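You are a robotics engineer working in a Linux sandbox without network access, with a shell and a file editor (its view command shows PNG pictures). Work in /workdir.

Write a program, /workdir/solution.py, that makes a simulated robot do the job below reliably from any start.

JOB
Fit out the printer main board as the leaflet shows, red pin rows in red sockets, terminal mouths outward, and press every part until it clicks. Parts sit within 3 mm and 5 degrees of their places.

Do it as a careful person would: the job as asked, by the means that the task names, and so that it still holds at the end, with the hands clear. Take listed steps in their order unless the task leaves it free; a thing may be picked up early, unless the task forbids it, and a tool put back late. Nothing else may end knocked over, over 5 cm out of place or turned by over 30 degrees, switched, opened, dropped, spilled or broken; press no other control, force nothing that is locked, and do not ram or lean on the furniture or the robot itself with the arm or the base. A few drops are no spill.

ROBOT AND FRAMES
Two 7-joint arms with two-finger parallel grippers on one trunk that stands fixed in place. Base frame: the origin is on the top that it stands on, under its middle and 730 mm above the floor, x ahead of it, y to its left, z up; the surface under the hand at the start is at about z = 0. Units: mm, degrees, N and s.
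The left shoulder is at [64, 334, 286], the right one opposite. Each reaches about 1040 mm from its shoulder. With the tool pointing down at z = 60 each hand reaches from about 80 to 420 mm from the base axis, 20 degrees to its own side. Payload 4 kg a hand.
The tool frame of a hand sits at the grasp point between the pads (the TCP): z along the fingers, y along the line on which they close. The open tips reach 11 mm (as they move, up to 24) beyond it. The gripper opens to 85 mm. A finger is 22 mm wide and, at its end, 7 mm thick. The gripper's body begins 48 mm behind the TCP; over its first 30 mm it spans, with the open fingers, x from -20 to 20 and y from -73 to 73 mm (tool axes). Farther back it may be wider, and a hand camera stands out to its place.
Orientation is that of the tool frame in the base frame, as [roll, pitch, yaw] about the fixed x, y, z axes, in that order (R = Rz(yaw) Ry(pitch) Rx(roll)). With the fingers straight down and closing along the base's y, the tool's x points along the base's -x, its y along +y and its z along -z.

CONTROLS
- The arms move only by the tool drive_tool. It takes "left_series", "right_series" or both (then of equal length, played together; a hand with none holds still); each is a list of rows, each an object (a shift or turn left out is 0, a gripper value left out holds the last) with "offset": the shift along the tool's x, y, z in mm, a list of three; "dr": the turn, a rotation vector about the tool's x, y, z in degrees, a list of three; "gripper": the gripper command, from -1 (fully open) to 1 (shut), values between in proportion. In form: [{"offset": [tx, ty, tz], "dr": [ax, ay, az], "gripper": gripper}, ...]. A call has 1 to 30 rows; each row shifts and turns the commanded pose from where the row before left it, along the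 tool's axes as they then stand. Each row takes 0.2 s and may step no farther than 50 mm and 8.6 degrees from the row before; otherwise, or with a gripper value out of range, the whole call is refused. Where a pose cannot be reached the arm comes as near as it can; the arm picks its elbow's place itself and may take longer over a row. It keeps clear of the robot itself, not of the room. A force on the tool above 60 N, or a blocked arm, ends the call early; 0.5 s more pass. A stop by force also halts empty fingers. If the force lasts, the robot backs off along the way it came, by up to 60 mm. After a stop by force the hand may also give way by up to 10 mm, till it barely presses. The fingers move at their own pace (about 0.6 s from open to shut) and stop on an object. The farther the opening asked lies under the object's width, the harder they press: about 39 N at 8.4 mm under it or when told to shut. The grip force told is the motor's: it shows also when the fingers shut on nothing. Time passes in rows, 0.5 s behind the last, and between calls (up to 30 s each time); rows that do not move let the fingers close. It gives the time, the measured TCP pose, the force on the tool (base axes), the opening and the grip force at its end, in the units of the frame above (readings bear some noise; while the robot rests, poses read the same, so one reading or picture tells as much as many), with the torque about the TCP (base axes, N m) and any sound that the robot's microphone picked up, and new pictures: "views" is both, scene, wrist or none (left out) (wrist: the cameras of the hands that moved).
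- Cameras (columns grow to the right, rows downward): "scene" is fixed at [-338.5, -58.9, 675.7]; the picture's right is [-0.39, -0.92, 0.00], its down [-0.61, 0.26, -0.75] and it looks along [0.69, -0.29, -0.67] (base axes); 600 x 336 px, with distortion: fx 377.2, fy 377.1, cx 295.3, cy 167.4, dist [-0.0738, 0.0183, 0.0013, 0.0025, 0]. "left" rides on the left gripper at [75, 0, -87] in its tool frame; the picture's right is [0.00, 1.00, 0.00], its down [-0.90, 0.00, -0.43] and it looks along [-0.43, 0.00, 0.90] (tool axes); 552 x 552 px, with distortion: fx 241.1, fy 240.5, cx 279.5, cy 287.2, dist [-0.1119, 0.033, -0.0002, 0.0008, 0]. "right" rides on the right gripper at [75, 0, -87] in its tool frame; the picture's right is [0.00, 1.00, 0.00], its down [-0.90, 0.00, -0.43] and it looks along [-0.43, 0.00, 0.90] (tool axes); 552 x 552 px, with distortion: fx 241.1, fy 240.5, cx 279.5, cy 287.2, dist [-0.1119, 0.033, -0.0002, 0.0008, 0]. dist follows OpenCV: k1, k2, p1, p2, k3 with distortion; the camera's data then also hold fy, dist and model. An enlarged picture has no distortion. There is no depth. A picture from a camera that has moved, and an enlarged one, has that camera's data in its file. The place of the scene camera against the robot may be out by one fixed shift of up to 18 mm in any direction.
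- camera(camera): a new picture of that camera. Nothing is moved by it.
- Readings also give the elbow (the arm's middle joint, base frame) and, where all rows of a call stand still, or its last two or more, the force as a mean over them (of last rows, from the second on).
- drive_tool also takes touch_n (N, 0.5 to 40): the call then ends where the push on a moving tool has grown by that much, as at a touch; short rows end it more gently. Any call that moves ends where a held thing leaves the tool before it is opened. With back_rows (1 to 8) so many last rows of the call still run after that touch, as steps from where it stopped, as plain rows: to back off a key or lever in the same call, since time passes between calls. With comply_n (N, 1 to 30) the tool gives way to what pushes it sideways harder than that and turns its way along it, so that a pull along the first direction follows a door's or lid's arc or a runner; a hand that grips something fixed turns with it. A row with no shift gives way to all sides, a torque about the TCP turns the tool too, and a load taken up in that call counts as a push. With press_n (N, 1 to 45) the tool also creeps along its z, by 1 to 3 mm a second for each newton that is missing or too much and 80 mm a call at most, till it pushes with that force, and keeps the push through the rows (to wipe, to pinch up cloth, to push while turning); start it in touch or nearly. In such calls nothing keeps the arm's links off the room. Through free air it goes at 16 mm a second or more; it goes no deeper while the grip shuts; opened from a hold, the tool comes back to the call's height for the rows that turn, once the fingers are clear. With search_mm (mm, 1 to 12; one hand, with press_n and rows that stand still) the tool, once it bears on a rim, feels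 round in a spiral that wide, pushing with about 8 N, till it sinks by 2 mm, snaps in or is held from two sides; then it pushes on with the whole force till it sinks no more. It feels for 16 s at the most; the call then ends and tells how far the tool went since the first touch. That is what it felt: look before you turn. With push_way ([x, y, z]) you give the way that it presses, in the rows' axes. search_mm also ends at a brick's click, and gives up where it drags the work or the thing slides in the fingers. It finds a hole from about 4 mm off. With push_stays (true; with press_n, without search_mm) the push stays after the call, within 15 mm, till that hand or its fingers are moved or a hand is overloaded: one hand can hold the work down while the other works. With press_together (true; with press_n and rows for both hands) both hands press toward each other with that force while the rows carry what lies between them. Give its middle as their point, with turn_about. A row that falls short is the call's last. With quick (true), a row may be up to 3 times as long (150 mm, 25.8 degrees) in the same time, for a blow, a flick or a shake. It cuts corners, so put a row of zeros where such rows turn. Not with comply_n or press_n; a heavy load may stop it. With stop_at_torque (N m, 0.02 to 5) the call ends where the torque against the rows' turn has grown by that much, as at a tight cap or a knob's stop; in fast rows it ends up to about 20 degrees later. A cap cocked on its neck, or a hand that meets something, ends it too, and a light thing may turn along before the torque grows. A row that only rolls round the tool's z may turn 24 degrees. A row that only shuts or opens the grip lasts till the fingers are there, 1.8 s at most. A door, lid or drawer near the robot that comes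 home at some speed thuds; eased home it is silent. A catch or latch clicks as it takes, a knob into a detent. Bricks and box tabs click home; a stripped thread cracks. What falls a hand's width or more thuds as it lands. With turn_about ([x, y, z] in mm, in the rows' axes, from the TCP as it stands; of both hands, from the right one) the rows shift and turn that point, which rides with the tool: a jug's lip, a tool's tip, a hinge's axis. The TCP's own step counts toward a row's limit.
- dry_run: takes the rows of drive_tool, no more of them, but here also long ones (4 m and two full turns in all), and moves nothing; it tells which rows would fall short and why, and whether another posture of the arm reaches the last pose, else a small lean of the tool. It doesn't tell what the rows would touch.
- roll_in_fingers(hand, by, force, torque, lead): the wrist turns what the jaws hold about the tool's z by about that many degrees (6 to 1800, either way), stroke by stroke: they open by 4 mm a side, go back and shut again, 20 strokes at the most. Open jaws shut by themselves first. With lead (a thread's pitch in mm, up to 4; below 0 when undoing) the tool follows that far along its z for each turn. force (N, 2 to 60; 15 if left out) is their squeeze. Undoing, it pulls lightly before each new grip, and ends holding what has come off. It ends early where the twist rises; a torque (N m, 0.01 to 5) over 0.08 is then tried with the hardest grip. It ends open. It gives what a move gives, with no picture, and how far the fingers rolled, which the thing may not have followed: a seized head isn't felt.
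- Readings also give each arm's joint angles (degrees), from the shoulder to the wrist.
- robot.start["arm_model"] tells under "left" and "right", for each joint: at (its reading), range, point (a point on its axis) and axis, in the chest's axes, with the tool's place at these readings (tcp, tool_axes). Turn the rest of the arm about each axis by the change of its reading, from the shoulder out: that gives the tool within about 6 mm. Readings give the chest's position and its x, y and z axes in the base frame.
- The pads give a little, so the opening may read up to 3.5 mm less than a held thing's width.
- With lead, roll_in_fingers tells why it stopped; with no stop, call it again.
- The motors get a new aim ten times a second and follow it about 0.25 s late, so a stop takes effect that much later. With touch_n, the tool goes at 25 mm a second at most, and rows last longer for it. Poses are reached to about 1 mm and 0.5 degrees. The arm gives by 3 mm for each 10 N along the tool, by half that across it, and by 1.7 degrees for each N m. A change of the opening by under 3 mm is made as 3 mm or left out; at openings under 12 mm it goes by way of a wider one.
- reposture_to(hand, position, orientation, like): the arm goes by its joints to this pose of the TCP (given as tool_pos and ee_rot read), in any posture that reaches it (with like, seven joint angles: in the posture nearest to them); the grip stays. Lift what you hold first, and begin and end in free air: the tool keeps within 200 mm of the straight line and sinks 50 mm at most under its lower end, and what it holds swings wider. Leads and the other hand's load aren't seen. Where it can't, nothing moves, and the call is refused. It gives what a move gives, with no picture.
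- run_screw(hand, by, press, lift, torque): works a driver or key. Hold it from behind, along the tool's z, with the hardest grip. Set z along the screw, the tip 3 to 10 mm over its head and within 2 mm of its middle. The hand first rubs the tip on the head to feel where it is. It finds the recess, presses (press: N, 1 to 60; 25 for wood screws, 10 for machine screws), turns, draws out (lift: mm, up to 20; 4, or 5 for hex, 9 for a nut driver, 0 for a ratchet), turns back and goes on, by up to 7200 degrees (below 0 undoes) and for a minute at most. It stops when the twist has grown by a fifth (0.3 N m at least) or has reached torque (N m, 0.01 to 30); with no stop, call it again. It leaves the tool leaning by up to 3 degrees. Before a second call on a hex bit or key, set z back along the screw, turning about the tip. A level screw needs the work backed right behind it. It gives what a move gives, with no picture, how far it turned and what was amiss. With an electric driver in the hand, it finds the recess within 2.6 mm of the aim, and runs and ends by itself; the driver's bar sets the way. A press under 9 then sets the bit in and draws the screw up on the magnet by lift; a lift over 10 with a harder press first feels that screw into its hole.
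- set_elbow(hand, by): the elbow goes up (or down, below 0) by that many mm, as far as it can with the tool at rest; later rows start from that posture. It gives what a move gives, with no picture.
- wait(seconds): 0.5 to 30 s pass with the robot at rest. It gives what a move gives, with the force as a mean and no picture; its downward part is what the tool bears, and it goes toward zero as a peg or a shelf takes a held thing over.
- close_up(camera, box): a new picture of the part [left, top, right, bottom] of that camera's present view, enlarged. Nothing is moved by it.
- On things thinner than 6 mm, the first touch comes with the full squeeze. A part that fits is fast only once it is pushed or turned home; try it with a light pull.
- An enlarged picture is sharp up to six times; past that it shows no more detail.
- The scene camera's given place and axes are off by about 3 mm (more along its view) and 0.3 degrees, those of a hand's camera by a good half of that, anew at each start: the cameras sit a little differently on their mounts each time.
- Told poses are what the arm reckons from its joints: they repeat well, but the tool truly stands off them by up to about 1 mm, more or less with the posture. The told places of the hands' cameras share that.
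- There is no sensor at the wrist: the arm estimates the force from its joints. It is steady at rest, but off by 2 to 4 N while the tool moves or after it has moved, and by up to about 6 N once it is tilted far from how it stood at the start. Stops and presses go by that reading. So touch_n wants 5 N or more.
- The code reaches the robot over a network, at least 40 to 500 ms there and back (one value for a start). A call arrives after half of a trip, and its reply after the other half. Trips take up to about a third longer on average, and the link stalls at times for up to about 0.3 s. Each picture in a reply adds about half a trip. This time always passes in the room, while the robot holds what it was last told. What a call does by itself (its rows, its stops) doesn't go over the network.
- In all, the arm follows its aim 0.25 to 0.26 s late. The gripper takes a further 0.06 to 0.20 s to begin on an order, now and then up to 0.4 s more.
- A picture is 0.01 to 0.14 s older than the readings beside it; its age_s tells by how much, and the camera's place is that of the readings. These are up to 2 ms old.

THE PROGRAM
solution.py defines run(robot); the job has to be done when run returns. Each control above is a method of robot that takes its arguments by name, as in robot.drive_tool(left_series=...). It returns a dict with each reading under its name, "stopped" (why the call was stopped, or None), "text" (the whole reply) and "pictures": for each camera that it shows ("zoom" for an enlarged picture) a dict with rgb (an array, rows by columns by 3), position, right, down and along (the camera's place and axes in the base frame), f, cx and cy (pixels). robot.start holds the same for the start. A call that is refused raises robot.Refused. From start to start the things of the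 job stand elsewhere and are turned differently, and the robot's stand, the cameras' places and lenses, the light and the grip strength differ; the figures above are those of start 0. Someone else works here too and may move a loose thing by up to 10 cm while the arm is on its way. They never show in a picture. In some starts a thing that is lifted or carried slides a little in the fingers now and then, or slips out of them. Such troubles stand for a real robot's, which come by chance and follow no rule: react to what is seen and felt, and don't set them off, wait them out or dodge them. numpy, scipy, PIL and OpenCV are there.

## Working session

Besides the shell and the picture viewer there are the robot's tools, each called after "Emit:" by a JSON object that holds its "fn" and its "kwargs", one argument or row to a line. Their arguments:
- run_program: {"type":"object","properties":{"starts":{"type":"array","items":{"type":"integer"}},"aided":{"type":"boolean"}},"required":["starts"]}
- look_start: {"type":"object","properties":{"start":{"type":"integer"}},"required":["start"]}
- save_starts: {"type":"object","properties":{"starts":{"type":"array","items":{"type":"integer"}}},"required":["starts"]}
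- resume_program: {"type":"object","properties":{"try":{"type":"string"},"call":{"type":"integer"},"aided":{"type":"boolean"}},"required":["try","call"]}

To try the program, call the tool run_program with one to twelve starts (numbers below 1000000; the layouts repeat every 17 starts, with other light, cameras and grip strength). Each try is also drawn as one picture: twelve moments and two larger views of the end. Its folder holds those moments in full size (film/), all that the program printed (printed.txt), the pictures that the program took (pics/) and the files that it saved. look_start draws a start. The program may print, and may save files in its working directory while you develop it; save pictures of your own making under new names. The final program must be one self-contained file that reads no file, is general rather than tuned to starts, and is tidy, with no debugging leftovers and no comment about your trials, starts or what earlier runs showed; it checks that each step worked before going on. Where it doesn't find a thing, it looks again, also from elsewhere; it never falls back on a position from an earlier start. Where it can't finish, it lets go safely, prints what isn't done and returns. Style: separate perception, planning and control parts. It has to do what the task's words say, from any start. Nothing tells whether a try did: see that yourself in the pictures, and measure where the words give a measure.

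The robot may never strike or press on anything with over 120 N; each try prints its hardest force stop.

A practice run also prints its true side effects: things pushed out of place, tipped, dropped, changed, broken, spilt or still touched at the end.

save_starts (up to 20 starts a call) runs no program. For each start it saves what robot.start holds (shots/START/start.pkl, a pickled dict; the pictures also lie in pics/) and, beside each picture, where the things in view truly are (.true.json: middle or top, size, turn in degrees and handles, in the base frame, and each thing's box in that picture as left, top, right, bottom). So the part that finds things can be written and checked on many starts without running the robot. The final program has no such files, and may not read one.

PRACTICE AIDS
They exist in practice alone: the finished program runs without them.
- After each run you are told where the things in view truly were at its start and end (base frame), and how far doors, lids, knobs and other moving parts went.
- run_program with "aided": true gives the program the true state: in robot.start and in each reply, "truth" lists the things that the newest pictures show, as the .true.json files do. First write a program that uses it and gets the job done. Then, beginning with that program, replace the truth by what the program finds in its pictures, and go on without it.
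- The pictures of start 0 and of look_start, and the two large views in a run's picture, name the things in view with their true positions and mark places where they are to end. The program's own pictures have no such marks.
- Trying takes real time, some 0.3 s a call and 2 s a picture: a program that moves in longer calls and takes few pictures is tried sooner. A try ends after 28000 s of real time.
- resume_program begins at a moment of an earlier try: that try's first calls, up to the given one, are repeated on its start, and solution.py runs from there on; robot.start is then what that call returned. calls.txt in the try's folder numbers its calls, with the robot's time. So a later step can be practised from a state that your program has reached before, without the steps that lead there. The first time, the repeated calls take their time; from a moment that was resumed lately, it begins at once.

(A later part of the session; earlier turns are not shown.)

View /workdir/dev/o.png

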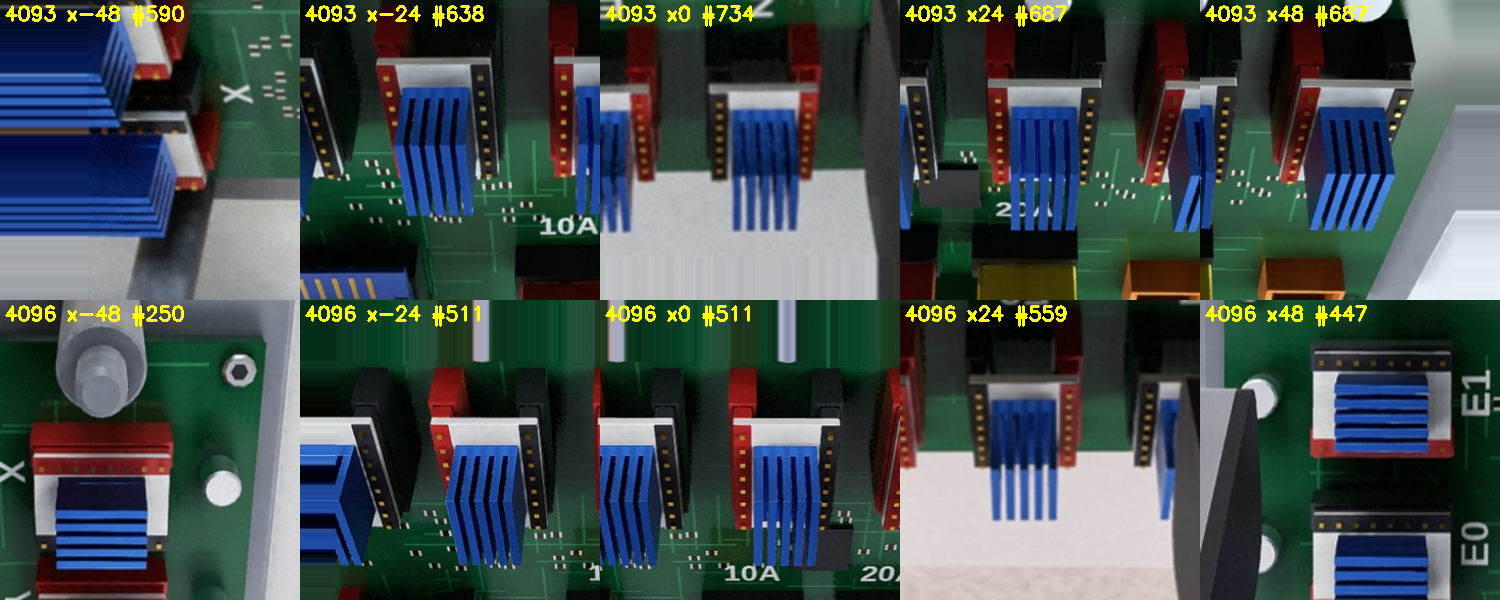

